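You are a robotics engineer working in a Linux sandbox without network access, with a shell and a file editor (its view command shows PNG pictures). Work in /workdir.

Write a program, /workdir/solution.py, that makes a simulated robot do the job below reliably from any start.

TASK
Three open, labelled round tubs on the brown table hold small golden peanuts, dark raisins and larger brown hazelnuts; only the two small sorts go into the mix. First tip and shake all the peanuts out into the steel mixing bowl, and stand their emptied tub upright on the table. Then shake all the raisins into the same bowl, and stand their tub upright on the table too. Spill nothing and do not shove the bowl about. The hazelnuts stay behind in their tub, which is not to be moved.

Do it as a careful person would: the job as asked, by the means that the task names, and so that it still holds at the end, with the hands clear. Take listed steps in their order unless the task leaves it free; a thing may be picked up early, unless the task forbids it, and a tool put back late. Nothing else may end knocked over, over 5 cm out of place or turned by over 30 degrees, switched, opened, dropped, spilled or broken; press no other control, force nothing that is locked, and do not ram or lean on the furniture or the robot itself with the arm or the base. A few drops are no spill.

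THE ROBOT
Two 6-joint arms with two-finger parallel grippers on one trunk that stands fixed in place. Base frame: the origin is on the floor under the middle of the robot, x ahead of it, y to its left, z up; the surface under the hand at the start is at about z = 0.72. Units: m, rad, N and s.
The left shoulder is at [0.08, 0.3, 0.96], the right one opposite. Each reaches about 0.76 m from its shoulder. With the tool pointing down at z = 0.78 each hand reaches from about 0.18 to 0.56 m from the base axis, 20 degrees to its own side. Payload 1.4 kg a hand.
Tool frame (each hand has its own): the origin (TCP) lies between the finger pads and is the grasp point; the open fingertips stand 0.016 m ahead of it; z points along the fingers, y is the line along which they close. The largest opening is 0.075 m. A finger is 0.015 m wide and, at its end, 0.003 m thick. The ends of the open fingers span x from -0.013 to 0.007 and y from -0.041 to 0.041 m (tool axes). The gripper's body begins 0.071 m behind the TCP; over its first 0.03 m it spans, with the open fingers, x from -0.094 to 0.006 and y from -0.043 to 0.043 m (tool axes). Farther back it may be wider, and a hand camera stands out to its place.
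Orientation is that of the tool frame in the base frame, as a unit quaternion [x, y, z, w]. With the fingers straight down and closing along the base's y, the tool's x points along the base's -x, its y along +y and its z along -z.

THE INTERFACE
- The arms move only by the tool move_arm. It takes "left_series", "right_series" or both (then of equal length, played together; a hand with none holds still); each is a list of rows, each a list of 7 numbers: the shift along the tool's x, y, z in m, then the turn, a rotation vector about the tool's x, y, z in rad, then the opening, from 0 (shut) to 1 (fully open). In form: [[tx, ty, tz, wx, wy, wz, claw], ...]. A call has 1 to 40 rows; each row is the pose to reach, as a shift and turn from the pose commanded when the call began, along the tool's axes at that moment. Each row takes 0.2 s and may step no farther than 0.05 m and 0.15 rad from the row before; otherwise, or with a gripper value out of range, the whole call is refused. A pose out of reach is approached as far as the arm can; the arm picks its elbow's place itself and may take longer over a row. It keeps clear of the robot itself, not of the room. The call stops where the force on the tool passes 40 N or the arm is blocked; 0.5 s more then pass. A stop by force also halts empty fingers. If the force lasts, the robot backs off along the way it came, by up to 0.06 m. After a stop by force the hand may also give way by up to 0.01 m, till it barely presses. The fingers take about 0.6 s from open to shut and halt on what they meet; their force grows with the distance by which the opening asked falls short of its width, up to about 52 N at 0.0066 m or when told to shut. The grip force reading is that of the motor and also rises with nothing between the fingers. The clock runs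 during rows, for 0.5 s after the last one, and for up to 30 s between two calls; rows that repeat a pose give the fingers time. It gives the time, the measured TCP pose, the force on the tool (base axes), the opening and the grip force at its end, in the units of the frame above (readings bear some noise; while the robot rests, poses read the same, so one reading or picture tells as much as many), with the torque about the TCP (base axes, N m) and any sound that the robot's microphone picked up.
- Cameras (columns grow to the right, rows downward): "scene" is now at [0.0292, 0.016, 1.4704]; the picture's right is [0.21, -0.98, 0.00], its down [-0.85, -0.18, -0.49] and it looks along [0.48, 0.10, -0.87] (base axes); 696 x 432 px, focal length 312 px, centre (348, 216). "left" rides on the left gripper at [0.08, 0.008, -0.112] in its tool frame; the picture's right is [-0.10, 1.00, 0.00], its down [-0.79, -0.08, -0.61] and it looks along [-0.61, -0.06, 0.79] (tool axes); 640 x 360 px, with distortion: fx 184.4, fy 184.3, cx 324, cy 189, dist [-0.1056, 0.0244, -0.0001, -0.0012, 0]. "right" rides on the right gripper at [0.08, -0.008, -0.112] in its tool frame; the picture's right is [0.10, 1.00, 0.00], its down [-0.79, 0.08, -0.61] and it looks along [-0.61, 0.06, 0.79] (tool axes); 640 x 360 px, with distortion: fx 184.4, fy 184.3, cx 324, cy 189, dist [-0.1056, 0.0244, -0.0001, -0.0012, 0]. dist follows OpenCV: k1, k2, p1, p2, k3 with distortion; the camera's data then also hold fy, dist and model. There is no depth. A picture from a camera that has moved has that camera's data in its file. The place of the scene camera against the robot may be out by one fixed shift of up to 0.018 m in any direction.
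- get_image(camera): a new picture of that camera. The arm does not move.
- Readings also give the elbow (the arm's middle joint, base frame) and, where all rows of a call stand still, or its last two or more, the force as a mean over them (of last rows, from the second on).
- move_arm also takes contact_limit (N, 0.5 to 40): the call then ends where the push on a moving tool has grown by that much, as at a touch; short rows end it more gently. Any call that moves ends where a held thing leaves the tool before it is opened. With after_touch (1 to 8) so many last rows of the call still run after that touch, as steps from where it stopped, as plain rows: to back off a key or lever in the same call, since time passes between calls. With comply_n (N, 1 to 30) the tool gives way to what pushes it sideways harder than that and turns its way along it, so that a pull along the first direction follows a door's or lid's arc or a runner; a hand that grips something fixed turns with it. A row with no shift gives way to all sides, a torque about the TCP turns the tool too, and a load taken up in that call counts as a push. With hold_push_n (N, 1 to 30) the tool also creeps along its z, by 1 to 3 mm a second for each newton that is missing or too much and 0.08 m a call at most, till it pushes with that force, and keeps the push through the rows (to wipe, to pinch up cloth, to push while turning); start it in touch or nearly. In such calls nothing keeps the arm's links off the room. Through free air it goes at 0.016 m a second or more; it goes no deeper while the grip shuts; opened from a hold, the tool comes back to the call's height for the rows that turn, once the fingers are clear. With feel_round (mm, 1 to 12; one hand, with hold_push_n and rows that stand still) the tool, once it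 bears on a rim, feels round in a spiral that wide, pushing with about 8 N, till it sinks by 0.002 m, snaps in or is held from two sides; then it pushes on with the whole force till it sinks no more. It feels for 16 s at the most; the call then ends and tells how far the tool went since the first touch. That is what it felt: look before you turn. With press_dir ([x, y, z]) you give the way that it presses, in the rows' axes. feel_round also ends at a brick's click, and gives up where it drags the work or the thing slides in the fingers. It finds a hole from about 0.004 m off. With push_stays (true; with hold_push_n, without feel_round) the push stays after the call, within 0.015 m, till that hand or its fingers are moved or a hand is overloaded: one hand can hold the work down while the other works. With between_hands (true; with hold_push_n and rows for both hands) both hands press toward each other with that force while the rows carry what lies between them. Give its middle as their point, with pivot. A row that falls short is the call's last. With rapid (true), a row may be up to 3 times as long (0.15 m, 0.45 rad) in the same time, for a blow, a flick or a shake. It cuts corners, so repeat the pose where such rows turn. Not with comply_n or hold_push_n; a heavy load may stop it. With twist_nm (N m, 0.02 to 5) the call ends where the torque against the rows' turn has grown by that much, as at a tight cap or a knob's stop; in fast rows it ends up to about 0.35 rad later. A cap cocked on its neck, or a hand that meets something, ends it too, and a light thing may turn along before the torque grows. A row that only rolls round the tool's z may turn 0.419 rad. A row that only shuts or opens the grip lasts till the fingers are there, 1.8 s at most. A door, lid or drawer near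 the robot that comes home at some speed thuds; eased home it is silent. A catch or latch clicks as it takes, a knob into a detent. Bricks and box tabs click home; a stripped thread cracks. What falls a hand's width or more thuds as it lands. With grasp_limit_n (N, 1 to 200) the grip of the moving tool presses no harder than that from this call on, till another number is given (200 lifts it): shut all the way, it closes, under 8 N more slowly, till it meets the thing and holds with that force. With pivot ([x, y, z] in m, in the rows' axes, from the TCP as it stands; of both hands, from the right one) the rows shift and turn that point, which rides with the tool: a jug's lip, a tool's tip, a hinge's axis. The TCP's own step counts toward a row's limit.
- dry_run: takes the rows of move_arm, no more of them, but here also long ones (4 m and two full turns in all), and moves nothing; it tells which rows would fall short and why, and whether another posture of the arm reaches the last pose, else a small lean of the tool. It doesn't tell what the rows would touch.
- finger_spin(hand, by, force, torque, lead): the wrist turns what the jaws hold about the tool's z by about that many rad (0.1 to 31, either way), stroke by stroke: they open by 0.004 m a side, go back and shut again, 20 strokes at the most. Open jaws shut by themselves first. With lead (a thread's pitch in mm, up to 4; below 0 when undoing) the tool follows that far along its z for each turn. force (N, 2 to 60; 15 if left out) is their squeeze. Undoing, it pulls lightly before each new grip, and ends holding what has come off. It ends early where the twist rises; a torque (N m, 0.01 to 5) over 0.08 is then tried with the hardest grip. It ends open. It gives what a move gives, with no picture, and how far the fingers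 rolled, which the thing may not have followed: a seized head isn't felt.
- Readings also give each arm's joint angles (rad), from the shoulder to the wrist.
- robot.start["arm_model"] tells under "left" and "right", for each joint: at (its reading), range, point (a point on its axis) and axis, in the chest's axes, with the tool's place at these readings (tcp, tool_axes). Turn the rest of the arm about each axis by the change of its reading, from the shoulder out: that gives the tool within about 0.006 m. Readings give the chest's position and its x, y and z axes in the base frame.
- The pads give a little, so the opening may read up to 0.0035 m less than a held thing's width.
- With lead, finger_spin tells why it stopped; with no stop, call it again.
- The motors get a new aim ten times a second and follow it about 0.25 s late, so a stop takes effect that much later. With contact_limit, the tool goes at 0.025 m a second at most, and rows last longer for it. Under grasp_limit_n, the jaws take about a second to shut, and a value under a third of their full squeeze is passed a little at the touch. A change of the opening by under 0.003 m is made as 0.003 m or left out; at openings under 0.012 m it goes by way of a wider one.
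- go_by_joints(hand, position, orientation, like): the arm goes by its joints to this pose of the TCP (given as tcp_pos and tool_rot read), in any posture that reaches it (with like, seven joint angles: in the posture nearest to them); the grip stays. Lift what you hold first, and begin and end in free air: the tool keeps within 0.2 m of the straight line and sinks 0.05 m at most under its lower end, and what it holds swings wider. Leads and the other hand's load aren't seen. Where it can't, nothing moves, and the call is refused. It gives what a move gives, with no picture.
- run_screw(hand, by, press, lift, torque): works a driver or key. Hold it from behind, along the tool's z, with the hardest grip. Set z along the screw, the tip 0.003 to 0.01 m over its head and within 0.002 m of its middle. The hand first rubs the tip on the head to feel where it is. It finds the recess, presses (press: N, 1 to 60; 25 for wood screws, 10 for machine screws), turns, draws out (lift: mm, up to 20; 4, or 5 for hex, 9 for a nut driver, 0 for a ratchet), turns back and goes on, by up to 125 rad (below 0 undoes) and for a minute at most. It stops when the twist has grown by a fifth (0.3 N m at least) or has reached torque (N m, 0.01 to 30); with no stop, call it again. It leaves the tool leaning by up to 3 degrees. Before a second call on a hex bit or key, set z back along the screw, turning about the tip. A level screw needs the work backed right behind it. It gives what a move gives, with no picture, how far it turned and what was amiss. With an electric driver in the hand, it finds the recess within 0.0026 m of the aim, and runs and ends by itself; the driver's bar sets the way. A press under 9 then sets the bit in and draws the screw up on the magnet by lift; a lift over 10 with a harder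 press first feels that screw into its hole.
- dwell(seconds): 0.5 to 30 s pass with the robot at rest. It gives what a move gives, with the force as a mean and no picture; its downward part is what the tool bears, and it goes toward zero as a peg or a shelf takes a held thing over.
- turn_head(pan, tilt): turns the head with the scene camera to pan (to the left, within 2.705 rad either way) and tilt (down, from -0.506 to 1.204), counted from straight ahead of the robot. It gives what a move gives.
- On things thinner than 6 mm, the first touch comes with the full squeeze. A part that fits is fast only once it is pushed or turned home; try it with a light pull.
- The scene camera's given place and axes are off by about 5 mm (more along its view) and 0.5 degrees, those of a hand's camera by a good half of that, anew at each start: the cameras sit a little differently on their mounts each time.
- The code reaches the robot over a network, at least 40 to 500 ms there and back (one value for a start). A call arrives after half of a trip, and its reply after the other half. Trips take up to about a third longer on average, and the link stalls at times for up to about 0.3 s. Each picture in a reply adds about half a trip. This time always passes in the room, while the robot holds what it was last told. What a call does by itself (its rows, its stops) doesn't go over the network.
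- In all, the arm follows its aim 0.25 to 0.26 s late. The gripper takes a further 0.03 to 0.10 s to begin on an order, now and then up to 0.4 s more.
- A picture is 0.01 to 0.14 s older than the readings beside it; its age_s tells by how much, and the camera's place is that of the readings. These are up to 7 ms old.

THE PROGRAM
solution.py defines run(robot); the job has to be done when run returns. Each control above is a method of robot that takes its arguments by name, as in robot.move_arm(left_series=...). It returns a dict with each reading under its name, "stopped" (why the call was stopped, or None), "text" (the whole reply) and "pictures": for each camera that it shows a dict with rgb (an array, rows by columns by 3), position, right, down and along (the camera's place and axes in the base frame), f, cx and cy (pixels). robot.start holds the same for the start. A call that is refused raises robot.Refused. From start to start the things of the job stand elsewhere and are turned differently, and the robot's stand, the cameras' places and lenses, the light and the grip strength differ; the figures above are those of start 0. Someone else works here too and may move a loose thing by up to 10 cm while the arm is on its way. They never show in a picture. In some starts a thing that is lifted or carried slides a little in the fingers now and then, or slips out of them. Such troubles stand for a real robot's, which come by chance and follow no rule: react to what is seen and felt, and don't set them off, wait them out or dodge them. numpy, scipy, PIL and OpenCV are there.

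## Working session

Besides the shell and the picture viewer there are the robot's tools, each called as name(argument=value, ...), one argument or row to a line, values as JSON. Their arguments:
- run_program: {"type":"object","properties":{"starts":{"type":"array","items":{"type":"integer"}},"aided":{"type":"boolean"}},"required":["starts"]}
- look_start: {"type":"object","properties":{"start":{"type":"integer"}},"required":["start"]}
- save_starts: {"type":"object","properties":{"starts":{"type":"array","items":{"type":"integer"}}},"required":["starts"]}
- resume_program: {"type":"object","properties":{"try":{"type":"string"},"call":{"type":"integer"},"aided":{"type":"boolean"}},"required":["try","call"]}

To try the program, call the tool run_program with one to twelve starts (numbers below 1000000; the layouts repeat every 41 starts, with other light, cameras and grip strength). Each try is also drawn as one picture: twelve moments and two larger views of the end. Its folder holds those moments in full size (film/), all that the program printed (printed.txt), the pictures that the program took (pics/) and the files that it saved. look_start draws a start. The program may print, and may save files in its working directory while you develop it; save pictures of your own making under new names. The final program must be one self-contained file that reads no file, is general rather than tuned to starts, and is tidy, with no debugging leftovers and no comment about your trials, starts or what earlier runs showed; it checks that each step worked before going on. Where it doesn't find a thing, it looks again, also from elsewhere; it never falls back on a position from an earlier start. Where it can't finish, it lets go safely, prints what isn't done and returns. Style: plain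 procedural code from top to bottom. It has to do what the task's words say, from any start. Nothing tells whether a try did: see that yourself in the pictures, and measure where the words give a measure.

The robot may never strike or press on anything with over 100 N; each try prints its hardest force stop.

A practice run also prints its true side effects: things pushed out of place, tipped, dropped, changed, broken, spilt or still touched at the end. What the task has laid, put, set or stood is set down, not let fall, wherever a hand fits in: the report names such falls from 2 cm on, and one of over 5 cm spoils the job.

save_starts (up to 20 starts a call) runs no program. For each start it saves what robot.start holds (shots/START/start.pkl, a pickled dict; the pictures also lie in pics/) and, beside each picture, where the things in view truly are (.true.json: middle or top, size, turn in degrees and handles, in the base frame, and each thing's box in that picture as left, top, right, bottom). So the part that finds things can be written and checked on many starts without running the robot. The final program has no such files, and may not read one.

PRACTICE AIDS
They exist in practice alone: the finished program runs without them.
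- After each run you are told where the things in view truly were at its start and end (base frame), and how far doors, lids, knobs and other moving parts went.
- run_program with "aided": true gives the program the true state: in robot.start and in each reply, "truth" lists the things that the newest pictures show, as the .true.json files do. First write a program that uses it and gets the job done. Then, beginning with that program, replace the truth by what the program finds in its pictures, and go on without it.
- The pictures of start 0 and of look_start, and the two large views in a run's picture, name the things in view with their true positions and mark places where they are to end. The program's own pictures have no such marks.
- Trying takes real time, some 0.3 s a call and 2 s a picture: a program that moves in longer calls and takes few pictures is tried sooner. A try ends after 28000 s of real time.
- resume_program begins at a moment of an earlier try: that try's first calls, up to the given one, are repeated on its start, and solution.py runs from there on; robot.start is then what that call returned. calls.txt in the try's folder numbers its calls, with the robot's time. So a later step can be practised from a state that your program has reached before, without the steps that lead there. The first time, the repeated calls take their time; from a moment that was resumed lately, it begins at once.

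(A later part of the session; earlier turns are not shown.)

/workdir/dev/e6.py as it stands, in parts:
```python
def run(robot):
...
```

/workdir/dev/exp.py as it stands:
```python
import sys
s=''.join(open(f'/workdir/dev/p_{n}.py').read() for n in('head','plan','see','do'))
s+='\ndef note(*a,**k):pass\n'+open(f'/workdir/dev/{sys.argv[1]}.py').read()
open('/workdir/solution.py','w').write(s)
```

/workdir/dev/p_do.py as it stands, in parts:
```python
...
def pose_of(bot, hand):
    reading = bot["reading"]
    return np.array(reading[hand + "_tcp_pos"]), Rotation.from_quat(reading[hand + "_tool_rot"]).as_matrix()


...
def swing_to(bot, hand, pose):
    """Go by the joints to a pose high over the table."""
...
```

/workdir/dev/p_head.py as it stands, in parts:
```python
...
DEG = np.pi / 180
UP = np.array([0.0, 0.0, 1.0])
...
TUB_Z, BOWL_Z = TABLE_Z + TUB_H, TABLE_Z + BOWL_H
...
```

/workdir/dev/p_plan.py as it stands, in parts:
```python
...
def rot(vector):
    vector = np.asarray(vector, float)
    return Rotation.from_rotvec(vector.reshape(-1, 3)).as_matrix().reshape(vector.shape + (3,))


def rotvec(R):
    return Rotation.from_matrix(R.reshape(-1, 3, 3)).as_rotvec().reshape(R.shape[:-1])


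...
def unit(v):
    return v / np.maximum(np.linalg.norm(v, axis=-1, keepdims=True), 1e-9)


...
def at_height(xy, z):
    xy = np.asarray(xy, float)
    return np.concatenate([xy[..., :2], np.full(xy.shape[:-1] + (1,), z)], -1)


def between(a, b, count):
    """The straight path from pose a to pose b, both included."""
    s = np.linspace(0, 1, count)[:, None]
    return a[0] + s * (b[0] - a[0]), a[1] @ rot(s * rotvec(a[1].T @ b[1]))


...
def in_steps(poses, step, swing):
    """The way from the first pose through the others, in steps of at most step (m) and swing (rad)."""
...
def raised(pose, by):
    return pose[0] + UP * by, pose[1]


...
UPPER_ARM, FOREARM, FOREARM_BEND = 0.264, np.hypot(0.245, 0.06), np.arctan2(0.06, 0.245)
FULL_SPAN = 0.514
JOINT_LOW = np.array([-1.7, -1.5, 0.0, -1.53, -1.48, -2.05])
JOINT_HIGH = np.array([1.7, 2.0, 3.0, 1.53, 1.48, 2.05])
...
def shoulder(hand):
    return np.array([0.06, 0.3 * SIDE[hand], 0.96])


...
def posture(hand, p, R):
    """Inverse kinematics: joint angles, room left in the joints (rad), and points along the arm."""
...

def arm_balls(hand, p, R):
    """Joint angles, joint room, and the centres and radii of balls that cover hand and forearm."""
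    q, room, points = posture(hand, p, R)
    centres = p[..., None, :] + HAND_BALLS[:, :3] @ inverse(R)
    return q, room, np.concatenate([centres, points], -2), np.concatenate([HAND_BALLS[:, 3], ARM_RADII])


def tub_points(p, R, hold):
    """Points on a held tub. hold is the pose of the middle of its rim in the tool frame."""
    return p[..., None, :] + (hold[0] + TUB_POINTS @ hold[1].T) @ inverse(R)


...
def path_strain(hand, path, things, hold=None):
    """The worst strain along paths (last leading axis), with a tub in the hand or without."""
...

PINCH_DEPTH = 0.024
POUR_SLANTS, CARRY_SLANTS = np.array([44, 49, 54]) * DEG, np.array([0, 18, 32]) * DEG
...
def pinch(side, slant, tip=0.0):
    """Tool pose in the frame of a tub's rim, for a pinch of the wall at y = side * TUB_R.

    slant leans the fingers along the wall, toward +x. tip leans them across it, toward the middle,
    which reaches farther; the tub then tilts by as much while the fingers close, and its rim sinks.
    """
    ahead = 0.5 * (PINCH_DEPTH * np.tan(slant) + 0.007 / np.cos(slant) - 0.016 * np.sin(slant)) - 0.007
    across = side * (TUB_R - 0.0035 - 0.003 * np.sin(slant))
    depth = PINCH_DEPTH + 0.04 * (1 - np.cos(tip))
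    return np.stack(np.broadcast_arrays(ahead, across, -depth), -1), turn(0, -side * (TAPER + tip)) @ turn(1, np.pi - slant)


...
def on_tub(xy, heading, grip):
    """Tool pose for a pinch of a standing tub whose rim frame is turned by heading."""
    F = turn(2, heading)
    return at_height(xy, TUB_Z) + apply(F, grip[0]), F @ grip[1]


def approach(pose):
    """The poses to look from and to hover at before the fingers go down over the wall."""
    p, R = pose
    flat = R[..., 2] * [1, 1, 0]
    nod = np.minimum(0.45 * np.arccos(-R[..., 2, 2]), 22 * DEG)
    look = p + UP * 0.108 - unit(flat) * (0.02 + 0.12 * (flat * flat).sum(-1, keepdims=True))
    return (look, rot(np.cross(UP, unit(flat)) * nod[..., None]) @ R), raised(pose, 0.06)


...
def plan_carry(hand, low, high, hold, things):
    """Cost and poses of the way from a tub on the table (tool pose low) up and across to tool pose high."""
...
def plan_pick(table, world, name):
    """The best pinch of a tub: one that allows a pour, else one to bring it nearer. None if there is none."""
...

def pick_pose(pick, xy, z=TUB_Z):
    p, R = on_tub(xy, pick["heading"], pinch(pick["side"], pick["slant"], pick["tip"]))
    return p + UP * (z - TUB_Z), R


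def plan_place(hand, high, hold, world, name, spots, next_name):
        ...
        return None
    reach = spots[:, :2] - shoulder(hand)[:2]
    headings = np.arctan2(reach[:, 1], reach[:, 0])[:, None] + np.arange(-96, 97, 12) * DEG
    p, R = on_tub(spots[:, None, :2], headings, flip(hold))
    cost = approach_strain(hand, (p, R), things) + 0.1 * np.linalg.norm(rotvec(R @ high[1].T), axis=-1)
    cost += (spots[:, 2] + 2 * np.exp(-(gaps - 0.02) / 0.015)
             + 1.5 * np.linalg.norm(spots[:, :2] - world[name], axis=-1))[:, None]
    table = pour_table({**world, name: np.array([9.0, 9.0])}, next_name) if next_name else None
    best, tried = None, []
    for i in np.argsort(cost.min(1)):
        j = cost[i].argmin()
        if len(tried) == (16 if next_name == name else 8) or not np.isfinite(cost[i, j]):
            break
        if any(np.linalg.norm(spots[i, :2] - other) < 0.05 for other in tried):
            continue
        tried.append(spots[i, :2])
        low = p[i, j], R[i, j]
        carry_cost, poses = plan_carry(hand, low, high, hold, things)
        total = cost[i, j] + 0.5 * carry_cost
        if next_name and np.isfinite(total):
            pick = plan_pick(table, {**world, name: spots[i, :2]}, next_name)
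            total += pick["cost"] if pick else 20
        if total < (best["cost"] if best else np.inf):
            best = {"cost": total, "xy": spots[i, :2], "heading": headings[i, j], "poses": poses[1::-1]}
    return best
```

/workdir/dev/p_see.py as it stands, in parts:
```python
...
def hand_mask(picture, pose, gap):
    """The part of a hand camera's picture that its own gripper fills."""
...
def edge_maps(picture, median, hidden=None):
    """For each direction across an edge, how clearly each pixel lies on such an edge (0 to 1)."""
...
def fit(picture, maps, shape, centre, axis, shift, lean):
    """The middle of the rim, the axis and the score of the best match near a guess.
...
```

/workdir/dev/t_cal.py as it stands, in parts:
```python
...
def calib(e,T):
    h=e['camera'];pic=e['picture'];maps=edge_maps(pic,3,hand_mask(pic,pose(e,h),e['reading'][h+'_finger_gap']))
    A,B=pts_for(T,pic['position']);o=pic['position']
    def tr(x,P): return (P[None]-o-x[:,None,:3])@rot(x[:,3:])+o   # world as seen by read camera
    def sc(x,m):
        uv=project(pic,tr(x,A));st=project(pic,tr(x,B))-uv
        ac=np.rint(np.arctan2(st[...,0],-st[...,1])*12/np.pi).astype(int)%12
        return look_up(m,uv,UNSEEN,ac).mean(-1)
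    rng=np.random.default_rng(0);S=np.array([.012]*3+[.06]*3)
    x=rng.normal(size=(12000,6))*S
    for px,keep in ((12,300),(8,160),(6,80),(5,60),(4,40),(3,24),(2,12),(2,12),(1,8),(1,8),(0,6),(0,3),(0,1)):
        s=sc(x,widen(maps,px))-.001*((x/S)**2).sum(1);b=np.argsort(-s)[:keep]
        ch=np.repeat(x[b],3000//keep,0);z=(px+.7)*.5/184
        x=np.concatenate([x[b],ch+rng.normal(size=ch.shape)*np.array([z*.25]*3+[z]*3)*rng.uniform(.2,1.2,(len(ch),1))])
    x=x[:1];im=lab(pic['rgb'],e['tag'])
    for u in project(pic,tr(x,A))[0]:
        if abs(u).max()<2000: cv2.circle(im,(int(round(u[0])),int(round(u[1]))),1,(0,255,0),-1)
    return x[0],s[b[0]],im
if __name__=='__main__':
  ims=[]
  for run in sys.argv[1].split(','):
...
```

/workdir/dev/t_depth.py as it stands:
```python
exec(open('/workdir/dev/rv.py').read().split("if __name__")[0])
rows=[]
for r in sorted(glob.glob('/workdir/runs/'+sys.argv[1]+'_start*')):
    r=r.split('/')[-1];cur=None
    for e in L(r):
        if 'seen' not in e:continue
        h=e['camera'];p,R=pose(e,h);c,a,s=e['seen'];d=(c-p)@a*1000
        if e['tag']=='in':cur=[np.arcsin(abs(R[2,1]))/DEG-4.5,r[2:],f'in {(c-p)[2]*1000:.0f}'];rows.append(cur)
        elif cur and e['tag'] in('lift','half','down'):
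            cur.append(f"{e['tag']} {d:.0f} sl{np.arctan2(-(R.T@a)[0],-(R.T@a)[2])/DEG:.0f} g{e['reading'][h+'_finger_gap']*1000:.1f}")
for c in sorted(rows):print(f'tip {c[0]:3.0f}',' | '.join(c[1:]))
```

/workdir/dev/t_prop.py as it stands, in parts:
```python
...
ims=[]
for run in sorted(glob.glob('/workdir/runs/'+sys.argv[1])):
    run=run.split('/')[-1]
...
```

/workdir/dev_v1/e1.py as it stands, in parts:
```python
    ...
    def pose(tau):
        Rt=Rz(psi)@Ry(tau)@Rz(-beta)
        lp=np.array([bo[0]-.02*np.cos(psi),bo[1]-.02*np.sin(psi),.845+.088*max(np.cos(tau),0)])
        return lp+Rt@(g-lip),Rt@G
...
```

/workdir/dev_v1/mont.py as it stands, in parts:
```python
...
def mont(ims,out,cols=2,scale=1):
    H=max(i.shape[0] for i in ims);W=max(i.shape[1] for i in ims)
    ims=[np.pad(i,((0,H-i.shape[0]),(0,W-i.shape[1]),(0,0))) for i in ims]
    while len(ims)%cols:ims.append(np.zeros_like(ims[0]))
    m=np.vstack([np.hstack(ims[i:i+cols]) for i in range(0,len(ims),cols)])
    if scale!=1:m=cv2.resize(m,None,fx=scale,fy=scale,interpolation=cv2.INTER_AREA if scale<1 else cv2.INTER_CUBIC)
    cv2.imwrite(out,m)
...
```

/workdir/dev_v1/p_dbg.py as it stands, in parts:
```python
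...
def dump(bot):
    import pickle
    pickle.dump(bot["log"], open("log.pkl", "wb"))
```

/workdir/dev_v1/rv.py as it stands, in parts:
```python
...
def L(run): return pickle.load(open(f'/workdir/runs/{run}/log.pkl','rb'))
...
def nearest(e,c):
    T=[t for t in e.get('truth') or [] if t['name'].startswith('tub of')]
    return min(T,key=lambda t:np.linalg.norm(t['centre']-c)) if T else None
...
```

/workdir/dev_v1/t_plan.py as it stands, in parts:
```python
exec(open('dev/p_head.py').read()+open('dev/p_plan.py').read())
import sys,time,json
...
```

```bash
cd /workdir; python3 dev/t_depth.py '01[01]'
```

```text
tip  -0 0_start16 | in 20 | lift 20 sl53 g8.7 | half 23 sl52 g8.7 | down 22 sl52 g8.0
tip  -0 1_start8 | in 24 | lift 26 sl46 g9.2 | half 25 sl50 g9.0 | down 26 sl50 g8.5
tip  -0 1_start14 | in 25 | lift 19 sl51 g7.9 | half 19 sl46 g6.9 | down 18 sl38 g5.0
tip  -0 1_start12 | in 28 | lift 27 sl47 g9.3 | half 28 sl48 g8.7 | down 29 sl48 g8.4
tip  -0 0_start26 | in 20 | lift 7 sl52 g7.9 | half 1 sl54 g7.0 | down 15 sl48 g5.3
tip   0 0_start26 | in 22 | lift 12 sl49 g10.3 | half 20 sl46 g5.3 | down 6 sl24 g2.9
tip   0 0_start1 | in 22 | lift 22 sl55 g10.1 | half 25 sl54 g9.7 | down 22 sl51 g8.2
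tip   0 1_start26 | in 20 | lift 22 sl56 g11.3 | half 23 sl53 g8.2 | down 20 sl39 g5.0
tip   0 0_start12 | in 21 | lift 22 sl46 g7.8 | half 23 sl44 g5.7 | down 20 sl45 g5.1
tip   0 0_start4 | in 19 | lift 16 sl48 g7.8 | half 19 sl46 g6.1 | down 11 sl49 g5.7
tip   0 1_start0 | in 25 | lift 27 sl54 g12.0 | half 28 sl43 g7.8 | down 22 sl45 g5.7
tip   0 1_start26 | in 23 | lift 20 sl55 g8.9 | half 16 sl53 g4.3 | down 8 sl37 g4.3
tip   8 1_start12 | in 23 | lift 20 sl47 g7.5 | down 22 sl46 g7.2
tip   8 0_start1 | in 21 | lift 18 sl54 g8.2 | half 16 sl48 g5.5 | down 15 sl48 g5.5
tip   8 0_start26 | in 22 | lift 22 sl51 g6.7 | down 19 sl45 g5.5
tip  15 0_start16 | in 15 | lift 25 sl46 g9.1 | half 24 sl45 g8.7 | down 24 sl50 g8.0
tip  16 0_start4 | in 19 | lift 21 sl46 g7.8 | half 10 sl39 g4.0 | down 7 sl39 g3.8
tip  16 0_start12 | in 20 | lift 16 sl48 g5.7 | down 16 sl48 g5.7
tip  16 1_start26 | in 31 | lift 28 sl49 g8.4 | down 28 sl49 g8.4
tip  30 0_start24 | in 39
tip  30 0_start12 | in 23 | lift 14 sl45 g5.4 | half 15 sl47 g4.2 | down 13 sl48 g3.0
tip  30 1_start12 | in 22 | lift 11 sl49 g4.5 | half 13 sl41 g3.9 | down 18 sl45 g3.0
tip  35 1_start0 | in 37 | lift 26 sl51 g10.1 | half 27 sl51 g9.9 | down 27 sl51 g9.4
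tip  36 0_start26 | in 20 | lift 18 sl47 g6.0 | down 17 sl48 g6.0
tip  41 1_start8 | in 36 | lift 12 sl49 g9.7 | half 14 sl49 g9.2 | down 12 sl49 g9.0
tip  42 0_start12 | in 22 | lift -0 sl54 g3.0
tip  42 1_start14 | in 35 | lift 20 sl55 g8.6 | half 19 sl54 g8.3 | down 19 sl54 g7.9
tip  48 1_start12 | in 42 | lift 37 sl38 g6.3 | half 52 sl29 g6.3 | down 53 sl25 g6.0
```

```bash
cd /workdir; cat > dev/t_prop2.py <<'E'
exec(open('/workdir/dev/t_cal.py').read().split("if __name__=='__main__':\n  ims")[0])
import os
from multiprocessing import Pool
def job(run):
    out=[];known={};last=None
    for e in L(run):
        for t in e.get('truth') or []: known[t['name']]=t
        if e['tag']=='look' and 'seen' in e: last=e
        if e['tag']=='hover' and 'seen' in e and last is not None:
            h=e['camera'];p0,R0=pose(last,h);p1,R1=pose(e,h)
            c,a,s=last['seen']
            x,sc,_=calib(last,list(known.values()))
            ta=rot(x[3:]).T@UP
            g=p1+rot(np.cross(UP,a))@(p0+rot(np.cross(a,UP))@(c-p0)-p1)
            pic=e['picture'];maps=edge_maps(pic,5,hand_mask(pic,(p1,R1),e['reading'][h+'_finger_gap']))
            t=nearest(e,c-a*.044)
            x1,s1,_=calib(e,list(known.values()));o=pic['position']
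            tc=rot(x1[3:]).T@(at_height(t['centre'],TUB_Z)-o-x1[:3])+o
            f=lambda v:str((v*1000).round().astype(int)).ljust(13)
            o=f"{run[1:3]}_{run[9:]:2s} {h[0]} tip{np.arcsin(abs(R1[2,1]))/DEG:3.0f} ax {(a[:2]/DEG).round()!s:9s} true {(ta[:2]/DEG).round()!s:9s} {((rot(x1[3:]).T@UP)[:2]/DEG).round()!s:9s} g {f(g-tc)} old {f(e['seen'][0]-tc)}"
            for sh,le in ((.008,1.2),(.012,1.2),(.01,.6)):
                c1,a1,s1=fit(pic,maps,'tub',g,a,sh,le*DEG);o+=f' | {s1:.2f} {f(c1-tc)}'
            out.append(o)
            if len(out)>4:break
    return out
runs=[r.split('/')[-1] for r in sorted(glob.glob('/workdir/runs/'+sys.argv[1]))]
with Pool(os.cpu_count()) as P:
    for o in P.map(job,runs): print('\n'.join(o))
E
nproc; time OMP_NUM_THREADS=1 python3 dev/t_prop2.py '01[01]_*'
```

```text
2
10_1  l tip  4 ax [ 2. -0.] true [ 2. -0.] [2. 1.]   g [-3  6  4]    old [ 1 -1 -1]    | 0.31 [ 1 -1 -1]    | 0.31 [1 0 0]       | 0.31 [-2  1  0]   
10_1  l tip 13 ax [3. 2.]   true [3. 1.]   [3. 1.]   g [-5  1  2]    old [-4  2  4]    | 0.43 [-4  2  4]    | 0.43 [-4  2  5]    | 0.40 [-3  2  4]   
10_12 l tip 46 ax [-4.  2.] true [-4.  1.] [-4.  2.] g [-2 -1 -3]    old [16  0 -6]    | 0.35 [2 1 0]       | 0.34 [ 18  -1 -13] | 0.35 [3 0 0]      
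10_12 r tip 20 ax [-4. -3.] true [-4. -3.] [-5. -3.] g [ 5 -4 -6]    old [0 0 1]       | 0.43 [1 0 0]       | 0.44 [-2  0  0]    | 0.43 [0 0 0]      
10_12 l tip  5 ax [-2.  1.] true [-3.  1.] [-3.  2.] g [4 1 1]       old [0 0 1]       | 0.45 [0 0 1]       | 0.45 [0 1 1]       | 0.43 [0 1 9]      
10_12 l tip 35 ax [-3. -0.] true [-4. -0.] [-4. -0.] g [ 3  0 -1]    old [-2  0 -1]    | 0.39 [-2  0 -1]    | 0.39 [-2  0 -1]    | 0.39 [-2  0 -1]   
10_16 r tip 21 ax [4. 1.]   true [0. 2.]   [-0.  3.] g [ 3 -3  6]    old [ 2 -1  0]    | 0.37 [ 1 -4 17]    | 0.37 [-3 -6 15]    | 0.36 [ 1 -3 15]   
10_16 r tip  4 ax [0. 2.]   true [0. 1.]   [1. 1.]   g [3 5 0]       old [0 1 1]       | 0.45 [0 1 1]       | 0.46 [0 1 1]       | 0.44 [-2  2  2]   
10_24 l tip 41 ax [7. 0.]   true [ 6. -1.] [ 5. -1.] g [-5  6  2]    old [-4  4  3]    | 0.31 [-2  5  4]    | 0.32 [  8  -7 -16] | 0.30 [  8  -4 -15]
10_24 l tip 40 ax [6. 1.]   true [ 6. -1.] [ 5. -2.] g [-7  9  5]    old [-8 10  2]    | 0.31 [-3  6 -2]    | 0.30 [ 3 -1  1]    | 0.30 [3 0 1]      
10_24 l tip 40 ax [6. 1.]   true [ 6. -1.] [ 5. -3.] g [-8  9  3]    old [-6  8 -4]    | 0.30 [3 2 2]       | 0.31 [ 7 -1 -1]    | 0.30 [ 5 -1 -2]   
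10_24 l tip 41 ax [5. 1.]   true [ 6. -1.] [ 5. -2.] g [-11   7   5] old [-7 10  1]    | 0.32 [-6  9  1]    | 0.32 [-7 10  1]    | 0.32 [-7 10  1]   
10_24 l tip 35 ax [6. 1.]   true [ 6. -1.] [ 5. -1.] g [-7  8  6]    old [-1  4  2]    | 0.33 [-1  4  3]    | 0.32 [0 4 3]       | 0.32 [1 4 3]      
10_26 l tip 41 ax [-1. -0.] true [-2.  0.] [-2.  0.] g [ 3  1 -1]    old [ 3 -2  0]    | 0.31 [ 3 -2  0]    | 0.31 [ 2 -2  0]    | 0.29 [ 2 -2  0]   
10_26 r tip  5 ax [3. 0.]   true [3. 1.]   [3. 0.]   g [ 0 -7  7]    old [-1 -1 -1]    | 0.42 [-1 -1  0]    | 0.42 [-1 -1  0]    | 0.41 [-2 -1  0]   
10_26 l tip 12 ax [-1. -0.] true [-1. -1.] [-1. -1.] g [1 5 1]       old [-4  2  0]    | 0.38 [-2  3 -1]    | 0.38 [-4  2  0]    | 0.38 [-4  2 -1]   
10_26 r tip  5 ax [2. 1.]   true [3. 1.]   [3. 0.]   g [-1 -5  7]    old [-3 -2  3]    | 0.42 [-3 -2  3]    | 0.42 [-3 -2  3]    | 0.39 [-3 -1  2]   
10_4  l tip  4 ax [-2.  2.] true [-3.  2.] [-3.  3.] g [ 4  4 -3]    old [-2  1  4]    | 0.49 [-1  1  3]    | 0.49 [-1  1  3]    | 0.45 [-1  1  3]   
10_4  l tip 20 ax [-2. -0.] true [-3.  0.] [-3.  1.] g [ 2  3 -2]    old [-3  0  2]    | 0.44 [-2  0  1]    | 0.44 [-2  0  1]    | 0.43 [-2  0  0]   
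11_0  l tip  4 ax [-1.  0.] true [-1.  0.] [-1. -1.] g [0 5 1]       old [ 4 -1 -2]    | 0.41 [0 0 0]       | 0.41 [0 0 0]       | 0.40 [0 0 0]      
11_0  l tip 41 ax [-0. -0.] true [-1. -1.] [-1. -1.] g [-2 10  2]    old [1 5 0]       | 0.35 [1 5 0]       | 0.37 [ 1 -3 -3]    | 0.35 [ 2 -1 -2]   
11_12 r tip 12 ax [-5. -2.] true [-4. -2.] [-5. -2.] g [ 2  1 -6]    old [0 0 1]       | 0.43 [-1  0  1]    | 0.43 [0 0 1]       | 0.43 [-1  0  1]   
11_12 l tip  5 ax [-3.  1.] true [-3.  1.] [-3.  2.] g [ 4  0 -1]    old [-1  1  1]    | 0.45 [-1  0  1]    | 0.45 [0 0 1]       | 0.43 [0 0 1]      
11_12 l tip 34 ax [-4.  1.] true [-4. -0.] [-4.  1.] g [ 3  0 -4]    old [13  0  4]    | 0.37 [ 0  0 -1]    | 0.37 [ 0  0 -1]    | 0.37 [-1  0 -1]   
11_12 l tip 53 ax [-3.  0.] true [-5.  0.] [-4.  0.] g [ 3  0 -1]    old [16  2  1]    | 0.31 [ 10  13 -12] | 0.33 [ 11  15 -13] | 0.32 [  9  12 -12]
11_14 l tip  4 ax [1. 3.]   true [2. 3.]   [2. 6.]   g [2 5 0]       old [-1 -1  0]    | 0.40 [-1  0  0]    | 0.40 [-1 -1  0]    | 0.38 [ 0 -1  0]   
11_14 l tip 47 ax [-0.  2.] true [0. 4.]   [-0.  5.] g [ 3  6 -2]    old [2 2 0]       | 0.33 [ 19   9 -15] | 0.35 [ 19   9 -15] | 0.32 [ 20   9 -16]
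11_24 l tip 47 ax [ 4. -3.] true [ 6. -2.] [ 6. -2.] g [-18  -4   4] old [-2  0  1]    | 0.41 [ 0 -2  1]    | 0.41 [-1 -2  1]    | 0.40 [-1 -2  1]   
11_24 l tip 47 ax [4. 1.]   true [ 6. -2.] [ 5. -4.] g [-19  12   8] old [-32  14 -10] | 0.32 [-1  5  2]    | 0.33 [-1  5  1]    | 0.33 [-1  5  2]   
11_24 l tip 53 ax [ 6. -1.] true [ 6. -2.] [ 9. 13.] g [-20  -2  28] old [ 2  0 13]    | 0.35 [ 3  1 13]    | 0.38 [ 2  1 13]    | 0.35 [-1  1 16]   
11_24 l tip 53 ax [2. 4.]   true [ 6. -2.] [ 4. -4.] g [-31  22  11] old [-44  26  -4] | 0.24 [-41  16 -11] | 0.25 [-41  16 -11] | 0.24 [-44  17  -9]
11_24 l tip 53 ax [3. 2.]   true [ 6. -1.] [ 4. -2.] g [-28  18   5] old [-42  13  -9] | 0.29 [-1  3 -1]    | 0.33 [-1  3 -1]    | 0.31 [-1  3 -2]   
11_26 r tip  4 ax [ 2. -1.] true [2. 1.]   [2. 0.]   g [-6 -6  7]    old [-1  0  0]    | 0.41 [0 0 0]       | 0.41 [0 0 0]       | 0.40 [-1  0  1]   
11_26 l tip 21 ax [-1. -0.] true [-1. -1.] [-2. -0.] g [ 0  0 -1]    old [-3 -2 -2]    | 0.39 [-3 -2 -2]    | 0.39 [-3 -2 -2]    | 0.37 [ 4  1 -4]   
11_26 r tip  4 ax [2. 1.]   true [3. 1.]   [3. 0.]   g [-2 -9  7]    old [-3 -3  3]    | 0.41 [-4 -3  3]    | 0.41 [-3 -3  3]    | 0.40 [-3 -3  3]   
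11_8  r tip 47 ax [ 1. -1.] true [-0. -2.] [-0. -3.] g [-7 -3  4]    old [2 2 6]       | 0.34 [2 1 1]       | 0.34 [3 1 1]       | 0.34 [2 1 2]      
11_8  l tip  4 ax [-0.  2.] true [-1.  2.] [-0.  2.] g [ 0  7 -1]    old [-6  3  7]    | 0.40 [-7  3  6]    | 0.40 [-5  3  5]    | 0.38 [-4  1  2]   
real	4m48.461s
user	7m11.900s
sys	0m56.485s
```

```bash
cd /workdir; cat > dev/e7.py <<'E'
def run(robot):
    import pickle
    np.set_printoptions(precision=3,suppress=True,linewidth=200)
    hand='left'
    bot={"robot":robot,"reading":robot.start,"gap":{"left":.064,"right":0.075},"log":[]}
    log=[]
    def shot(tag):
        g=robot.get_image(camera=hand)
        rd={k:v for k,v in g.items() if k not in('pictures',)}
        log.append({'tag':tag,'camera':hand,'reading':{**bot['reading'],**rd,'pictures':None,'arm_model':None},'picture':g['pictures'][hand],'truth':g['truth']})
        print(tag,g.get('t'),pose_of(bot,hand)[0],g.get('left_tcp_pos'),g['pictures'][hand]['position'],g['pictures'][hand]['age_s'])
    pick={'side':1,'slant':44*DEG,'tip':42*DEG,'heading':48*DEG}
    look,hover=approach(pick_pose(pick,np.array([.772,.041]),.79))
    swing_to(bot,hand,raised(look,.08));swing_to(bot,hand,look);aim=look
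    def go(goal,tag):
        nonlocal aim
        path=in_steps([aim,goal],.015,.08)
        bot['reading']=robot.move_arm(left_series=[[*map(float,aim[1].T@(p-aim[0])),*map(float,rotvec(aim[1].T@R)),.85] for p,R in path]);aim=goal
        shot(tag+'0');shot(tag+'0b')
        for i in (1,2):
            bot['reading']=robot.dwell(seconds=.7*i);shot(tag+str(i))
    robot.dwell(seconds=1);shot('look')
    go(hover,'hover');go(look,'back')
    near=(hover[0]+[-.035,.012,.012],look[1]);go(near,'near')
    pickle.dump(log,open('log.pkl','wb'))
E
python3 dev/exp.py e7
```

```text
(no output)
```

run_program(
  starts=[24],
  aided=true,
)

```text
start 24: the program ran to its end; ended at 22 s after 25 calls; force stops 0; side effects: none; picture: runs/015_start24/film.png
truly, at the start (base frame, m): tub of peanuts middle [0.777, 0.041, 0.764], turned -4.0 degrees; steel mixing bowl middle [0.491, 0.102, 0.77], turned 143.0 degrees; brown table top [0.778, 0.38, 0.72], turned -90.0 degrees; tub of raisins middle [0.766, 0.193, 0.764], turned -122.0 degrees; tub of hazelnuts middle [0.78, 0.377, 0.764], turned -90.0 degrees; flour scoop middle [0.77, -0.143, 0.736], turned -90.0 degrees
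truly, at the end (base frame, m): tub of peanuts middle [0.777, 0.041, 0.764], turned -4.0 degrees; steel mixing bowl middle [0.491, 0.102, 0.77], turned 143.0 degrees; brown table top [0.778, 0.38, 0.72], turned -90.0 degrees; tub of raisins middle [0.766, 0.193, 0.764], turned -122.0 degrees; flour scoop middle [0.77, -0.143, 0.736], turned -90.0 degrees; kitchen scale tare button middle [0.984, 0.095, 0.739], slid to -0.0 (shut 0.0, open 0.002); tub of hazelnuts middle [0.78, 0.377, 0.764], turned -90.0 degrees; clear tub middle [0.9, -0.173, 0.747], turned 0.0 degrees; hazelnuts tub lid middle [0.96, 0.34, 0.724], turned -90.0 degrees; kitchen scale middle [1.07, 0.15, 0.729], turned -90.0 degrees
truly, parts that move: right box latch turns from 0 (shut) to 80 (open) degrees: 0 at the start, 0 to 0 on the way, 0 at the end; kitchen scale tare button slides from 0 (shut) to 2 (open) mm: -0 at the start, -0 to -0 on the way, -0 at the end
look None [0.633 0.051 0.881] None [ 0.533 -0.029  0.925] 0.026
hover0 None [0.742 0.073 0.828] None [ 0.634 -0.012  0.839] 0.025
hover0b None [0.742 0.073 0.828] None [ 0.633 -0.012  0.836] 0.045
hover1 None [0.742 0.073 0.826] None [ 0.633 -0.011  0.836] 0.029
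hover2 None [0.742 0.073 0.825] None [ 0.633 -0.011  0.836] 0.043
back0 None [0.631 0.058 0.851] None [ 0.537 -0.026  0.906] 0.053
back0b None [0.631 0.058 0.851] None [ 0.537 -0.026  0.906] 0.049
back1 None [0.631 0.058 0.851] None [ 0.537 -0.026  0.906] 0.033
back2 None [0.631 0.058 0.851] None [ 0.537 -0.026  0.906] 0.033
near0 None [0.68  0.081 0.83 ] None [ 0.585 -0.002  0.884] 0.026
near0b None [0.68  0.081 0.83 ] None [ 0.586 -0.002  0.88 ] 0.046
near1 None [0.676 0.082 0.813] None [ 0.584 -0.002  0.872] 0.03
near2 None [0.681 0.08  0.824] None [ 0.587 -0.003  0.88 ] 0.03
```

```bash
cd /workdir; cat > dev/t_x.py <<'E'
exec(open('/workdir/dev/t_cal.py').read().split("if __name__=='__main__':\n  ims")[0])
log=L('015_start24');known={};ims=[]
for e in log:
    for t in e['truth']:known[t['name']]=t
prev=None
for e in log:
    g=cv2.cvtColor(e['picture']['rgb'],cv2.COLOR_RGB2GRAY).astype(np.float32)[:180,100:500]
    o=f"{e['tag']:8s} {e['reading']['stopped']} "
    if prev is not None:o+=str(np.round(cv2.phaseCorrelate(prev,g)[0],1))
    prev=g
    if e['tag'] in('look','hover0','hover2','back2','near0','near2'):
        x,s,im=calib(e,list(known.values()));ims.append(im);p,R=pose(e,'left');c=e['picture']['position']
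        o+=f" {s:.2f} cam {(x[:3]*1000).round()} rot {(x[3:]/DEG).round(1)} tcp {((c+x[:3]+rot(x[3:])@(p-c)-p)*1000).round()} q {posture('left',p,R)[0].round(2)}"
    print(o)
mont(ims,'/workdir/dev/m0.png',3,.8)
E
python3 dev/t_x.py
```

```text
look     None  0.47 cam [-13.  -5.   7.] rot [-1.7 -6.1  1.3] tcp [-10.  -4.  16.] q [-0.44  0.96  0.96  0.61  0.37 -1.51]
hover0   None [-20.9   2. ] 0.34 cam [-16.  -3.  15.] rot [-1.7 -5.8  1.3] tcp [-17.  -1.  23.] q [-0.38  1.32  0.71  0.11  0.48 -1.3 ]
hover0b  None [-3.6  0.7]
hover1   None [-1.   0.1]
hover2   None [-0.5 -0. ] 0.33 cam [-15.  -4.  14.] rot [-1.7 -5.7  1.8] tcp [-17.  -0.  23.] q [-0.38  1.33  0.71  0.11  0.48 -1.3 ]
back0    None [138.9  -0.4]
back0b   None [ 0. -0.]
back1    None [ 0.2 -0. ]
back2    None [ 0.3 -0.1] 0.47 cam [-10.  -3.   7.] rot [-1.5 -5.9  1.5] tcp [-7. -2. 15.] q [-0.44  1.02  0.95  0.62  0.38 -1.51]
near0    None [ 0.1 -0.2] 0.40 cam [  8. -13.  49.] rot [ -3.7 -12.2   1.2] tcp [ 16. -14.  65.] q [-0.36  1.37  0.32  0.87  0.34 -1.44]
near0b   None [ 1.4 -0.3]
near1    None [0.3 0.2]
near2    None [-0.1 -0.4] 0.41 cam [-14.  -5.  52.] rot [ -4.1 -13.9   1.4] tcp [-4. -6. 70.] q [-0.36  1.38  0.34  0.85  0.34 -1.44]
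```

View /workdir/dev/m0.png

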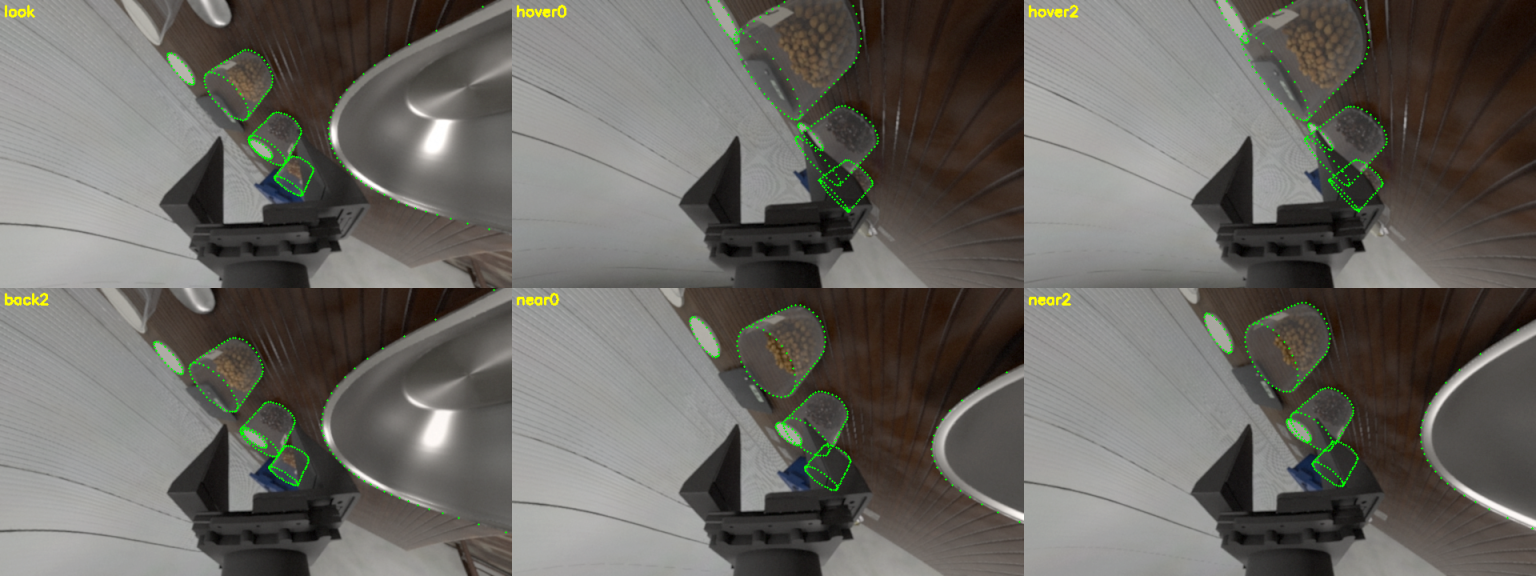

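```bash
cd /workdir; cp -r dev dev_v2; python3 - <<'E'
import re
def sub(path,pairs):
    s=open(path).read()
    for a,b in pairs:
        assert s.count(a)==1,(s.count(a),a)
        s=s.replace(a,b)
    open(path,'w').write(s)
sub('dev/p_plan.py',[
("FULL_SPAN = 0.514\n","# Beyond this span from shoulder to wrist the elbow is nearly straight, and the readings can't be trusted.\nFULL_SPAN = 0.506\n"),
('''def arm_balls(hand, p, R):''','''def along_arm(hand, pose):
    """The direction from the shoulder to the wrist, and by how much the arm may still stretch."""
    arm = posture(hand, *pose)[2][1] - shoulder(hand)
    arm -= 0.02 * unit(arm * [1, 1, 0])
    return unit(arm), FULL_SPAN - np.linalg.norm(arm)


def within_reach(hand, pose):
    along, spare = along_arm(hand, pose)
    return pose[0] + along * min(spare, 0), pose[1]


def arm_balls(hand, p, R):'''),
("PINCH_DEPTH = 0.024","PINCH_DEPTH = 0.028"),
('''    slant leans the fingers along the wall, toward +x. tip leans them across it, toward the middle,
    which reaches farther; the tub then tilts by as much while the fingers close, and its rim sinks.
''','''    slant leans the fingers along the wall, toward +x. tip leans them across it, toward the middle,
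    which reaches farther: the upper finger hooks the rim, and the tub tilts while the fingers close.
'''),
("0.003 * np.sin(slant))\n    depth = PINCH_DEPTH + 0.04 * (1 - np.cos(tip))","0.003 * np.sin(slant) + 0.02 * np.sin(tip) ** 2)\n    depth = PINCH_DEPTH + 0.02 * (1 - np.cos(tip))"),
('''    nod = np.minimum(0.45 * np.arccos(-R[..., 2, 2]), 22 * DEG)
''','''    nod = np.cross(UP, unit(flat)) * np.minimum(0.45 * np.arccos(-R[..., 2, 2]), 22 * DEG)[..., None]
'''),
('''    return (look, rot(np.cross(UP, unit(flat)) * nod[..., None]) @ R), raised(pose, 0.06)''',
 '''    return (look, rot(nod) @ R), (p + UP * 0.066 - 0.006 * flat, rot(0.4 * nod) @ R)'''),
('''def pick_pose(pick, xy, z=TUB_Z):
    p, R = on_tub(xy, pick["heading"], pinch(pick["side"], pick["slant"], pick["tip"]))
    return p + UP * (z - TUB_Z), R
''','''def plan_far_pick(table, world, name, shortfalls):
    """Like plan_pick, but if need be for a pinch that falls short of the wall by one of shortfalls."""
    for short in (0, *shortfalls):
        pick = plan_pick(table, {**world, name: world[name] - [short, 0]}, name)
        if pick:
            return pick
    return None


def pick_pose(pick, xy, z=TUB_Z):
    p, R = on_tub(xy, pick["heading"], pinch(pick["side"], pick["slant"], pick["tip"]))
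    return within_reach(pick["hand"], (p + UP * (z - TUB_Z), R))
'''),
('''        carry_cost, poses = plan_carry(hand, low, high, hold, things)
        total = cost[i, j] + 0.5 * carry_cost
''','''        carry_cost, poses = plan_carry(hand, low, high, hold, things)
        if lies_low and np.linalg.norm(spots[i, :2] - world[name]) < 0.15:
            # A short way is better made just over the table, where a tub that slips has not far to fall.
            near = raised(low, 0.035)
            slide_cost = path_strain(hand, between(high, near, 8), things, hold) - 2
            if slide_cost < carry_cost:
                carry_cost, poses = slide_cost, [near]
        total = cost[i, j] + 0.5 * carry_cost
'''),
('''    best, tried = None, []
''','''    lies_low = tub_points(*high, hold)[:, 2].min() < BOWL_Z - 0.04
    best, tried = None, []
'''),
('''"poses": poses[1::-1]}''','''"poses": poses[1::-1]}'''),
])
E
grep -n "def plan_carry" -A17 dev/p_plan.py | head -20; cat dev/t_plan.py
```

```text
289:def plan_carry(hand, low, high, hold, things):
290-    """Cost and poses of the way from a tub on the table (tool pose low) up and across to tool pose high."""
291-    home = unit((shoulder(hand) - low[0]) * [1, 1, 0])
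292-    foot = tub_points(*low, hold)[:, 2].min()
293-    first = max(TABLE_Z + 0.035 - foot, 0.01)
294-    best = np.inf, None
295-    for shift in (0.0, 0.025, 0.05, 0.08, -0.03, -0.06):
296-        for early in (0.0, 0.4):
297-            poses = [(low[0] + UP * first + home * shift * early, low[1]),
298-                     (low[0] + UP * max(CARRY_Z - foot, first) + home * shift, low[1]), high]
299-            cost = path_strain(hand, through(poses, 8), things, hold) + 3 * abs(shift) + 0.02 * early
300-            if cost < best[0]:
301-                best = cost, poses
302-    return best
303-
304-
305:def plan_carry_and_pour(hand, low, hold, world, name, pours):
306-    """The best of pours, counting the way there from tool pose low: cost, frames and the poses of that way."""
307-    best = np.inf, None, None
308-    for cost, frames in pours:
exec(open('dev/p_head.py').read()+open('dev/p_plan.py').read())
import sys,time,json
sys.path.insert(0,'dev')
from kin import truth
def spots_true(s):
    th=[t for c in ('scene','left','right') for t in json.load(open(f'/workdir/shots/{s}/pics/000_{c}.true.json'))['things']]
    T=[t for t in th if t['name']=='brown table'][0]
    g=np.stack(np.meshgrid(np.arange(.2,.85,.02),np.arange(-.7,.7,.02)),-1).reshape(-1,2)
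    def loc(t,key): return (g-t[key][:2])@turn(2,t['yaw']*DEG)[:2,:2]
    ok=(np.abs(loc(T,'top'))<np.array(T['size'])/2-.08).all(1)
    for t in th:
        if 'centre' in t and 'size' in t and not t['name'].startswith(('tub of','steel')):
            t.setdefault('yaw',0)
            ok&=np.linalg.norm(np.maximum(np.abs(loc(t,'centre'))-np.array(t['size'][:2])/2,0),axis=1)>.075
    return np.c_[g[ok],np.zeros(ok.sum())]
def minclear(hand,pose,things):
    q,room,c,r=arm_balls(hand,*pose);return clearance(hand,c,r,things),room
seed=int(sys.argv[1]);rng=np.random.default_rng(seed)
for s in (map(int,sys.argv[2].split(',')) if len(sys.argv)>2 else range(31)):
    w=truth(s);o=f'{s:2d}';t=time.time();spots=spots_true(s)
    if seed:
        while 1:
            k=rng.choice(['peanuts','raisins','bowl']);a=rng.uniform(0,7);n=w[k]+rng.uniform(.04,.1)*np.array([np.cos(a),np.sin(a)])
            if all(np.linalg.norm(n-t_[:2])>t_[2]+(.1 if k=='bowl' else .053)+.01 for t_ in obstacles(w,k)) and min(np.linalg.norm(n-shoulder(h)[:2])-.02 for h in SIDE)<.75 and n[0]>.21: break
        w[k]=n;o+=f' {k[:4]} {n.round(2)}'
    for name in ('peanuts','raisins'):
      for rep in range(2):
        tab=pour_table(w,name)
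        b=plan_pick(tab,w,name)
        o+=f" | {name[:3]} "
        if not b: o+='FAIL';break
        hand=b['hand'];hold=flip(pinch(b['side'],b['slant']));low=pick_pose(b,w[name])
        cl,room=minclear(hand,low,obstacles(w,name))
        o+=f"{b['cost']:.1f} {hand[0]}{b['side']:+d} sl{b['slant']/DEG:.0f} tip{b['tip']/DEG:.0f} cl{cl*1000:.0f} rm{room:.2f}"
        pours=plan_pours(hand,hold,w,name) if b['slant']>40*DEG else []
        if pours:
            p,R,_=pour_poses(pours[0][1],hold,w['bowl']);high=p[0],R[0];o+=f" tilt{np.arccos(pours[0][1][-1][2,2])/DEG:.0f}"
        else: high=low[0]+UP*.135+unit((shoulder(hand)-low[0])*[1,1,0])*.05,low[1];o+=' RELOC'
        pl=plan_place(hand,high,hold,w,name,spots,name if not pours else 'raisins' if name=='peanuts' else None)
        if not pl:o+=' NOPLACE';break
        o+=f" pl{pl['cost']:.1f} {(pl['xy']-w[name]).round(2)}";w[name]=pl['xy']
        if pours:break
    print(o,f'{time.time()-t:.0f}s',flush=True)
```

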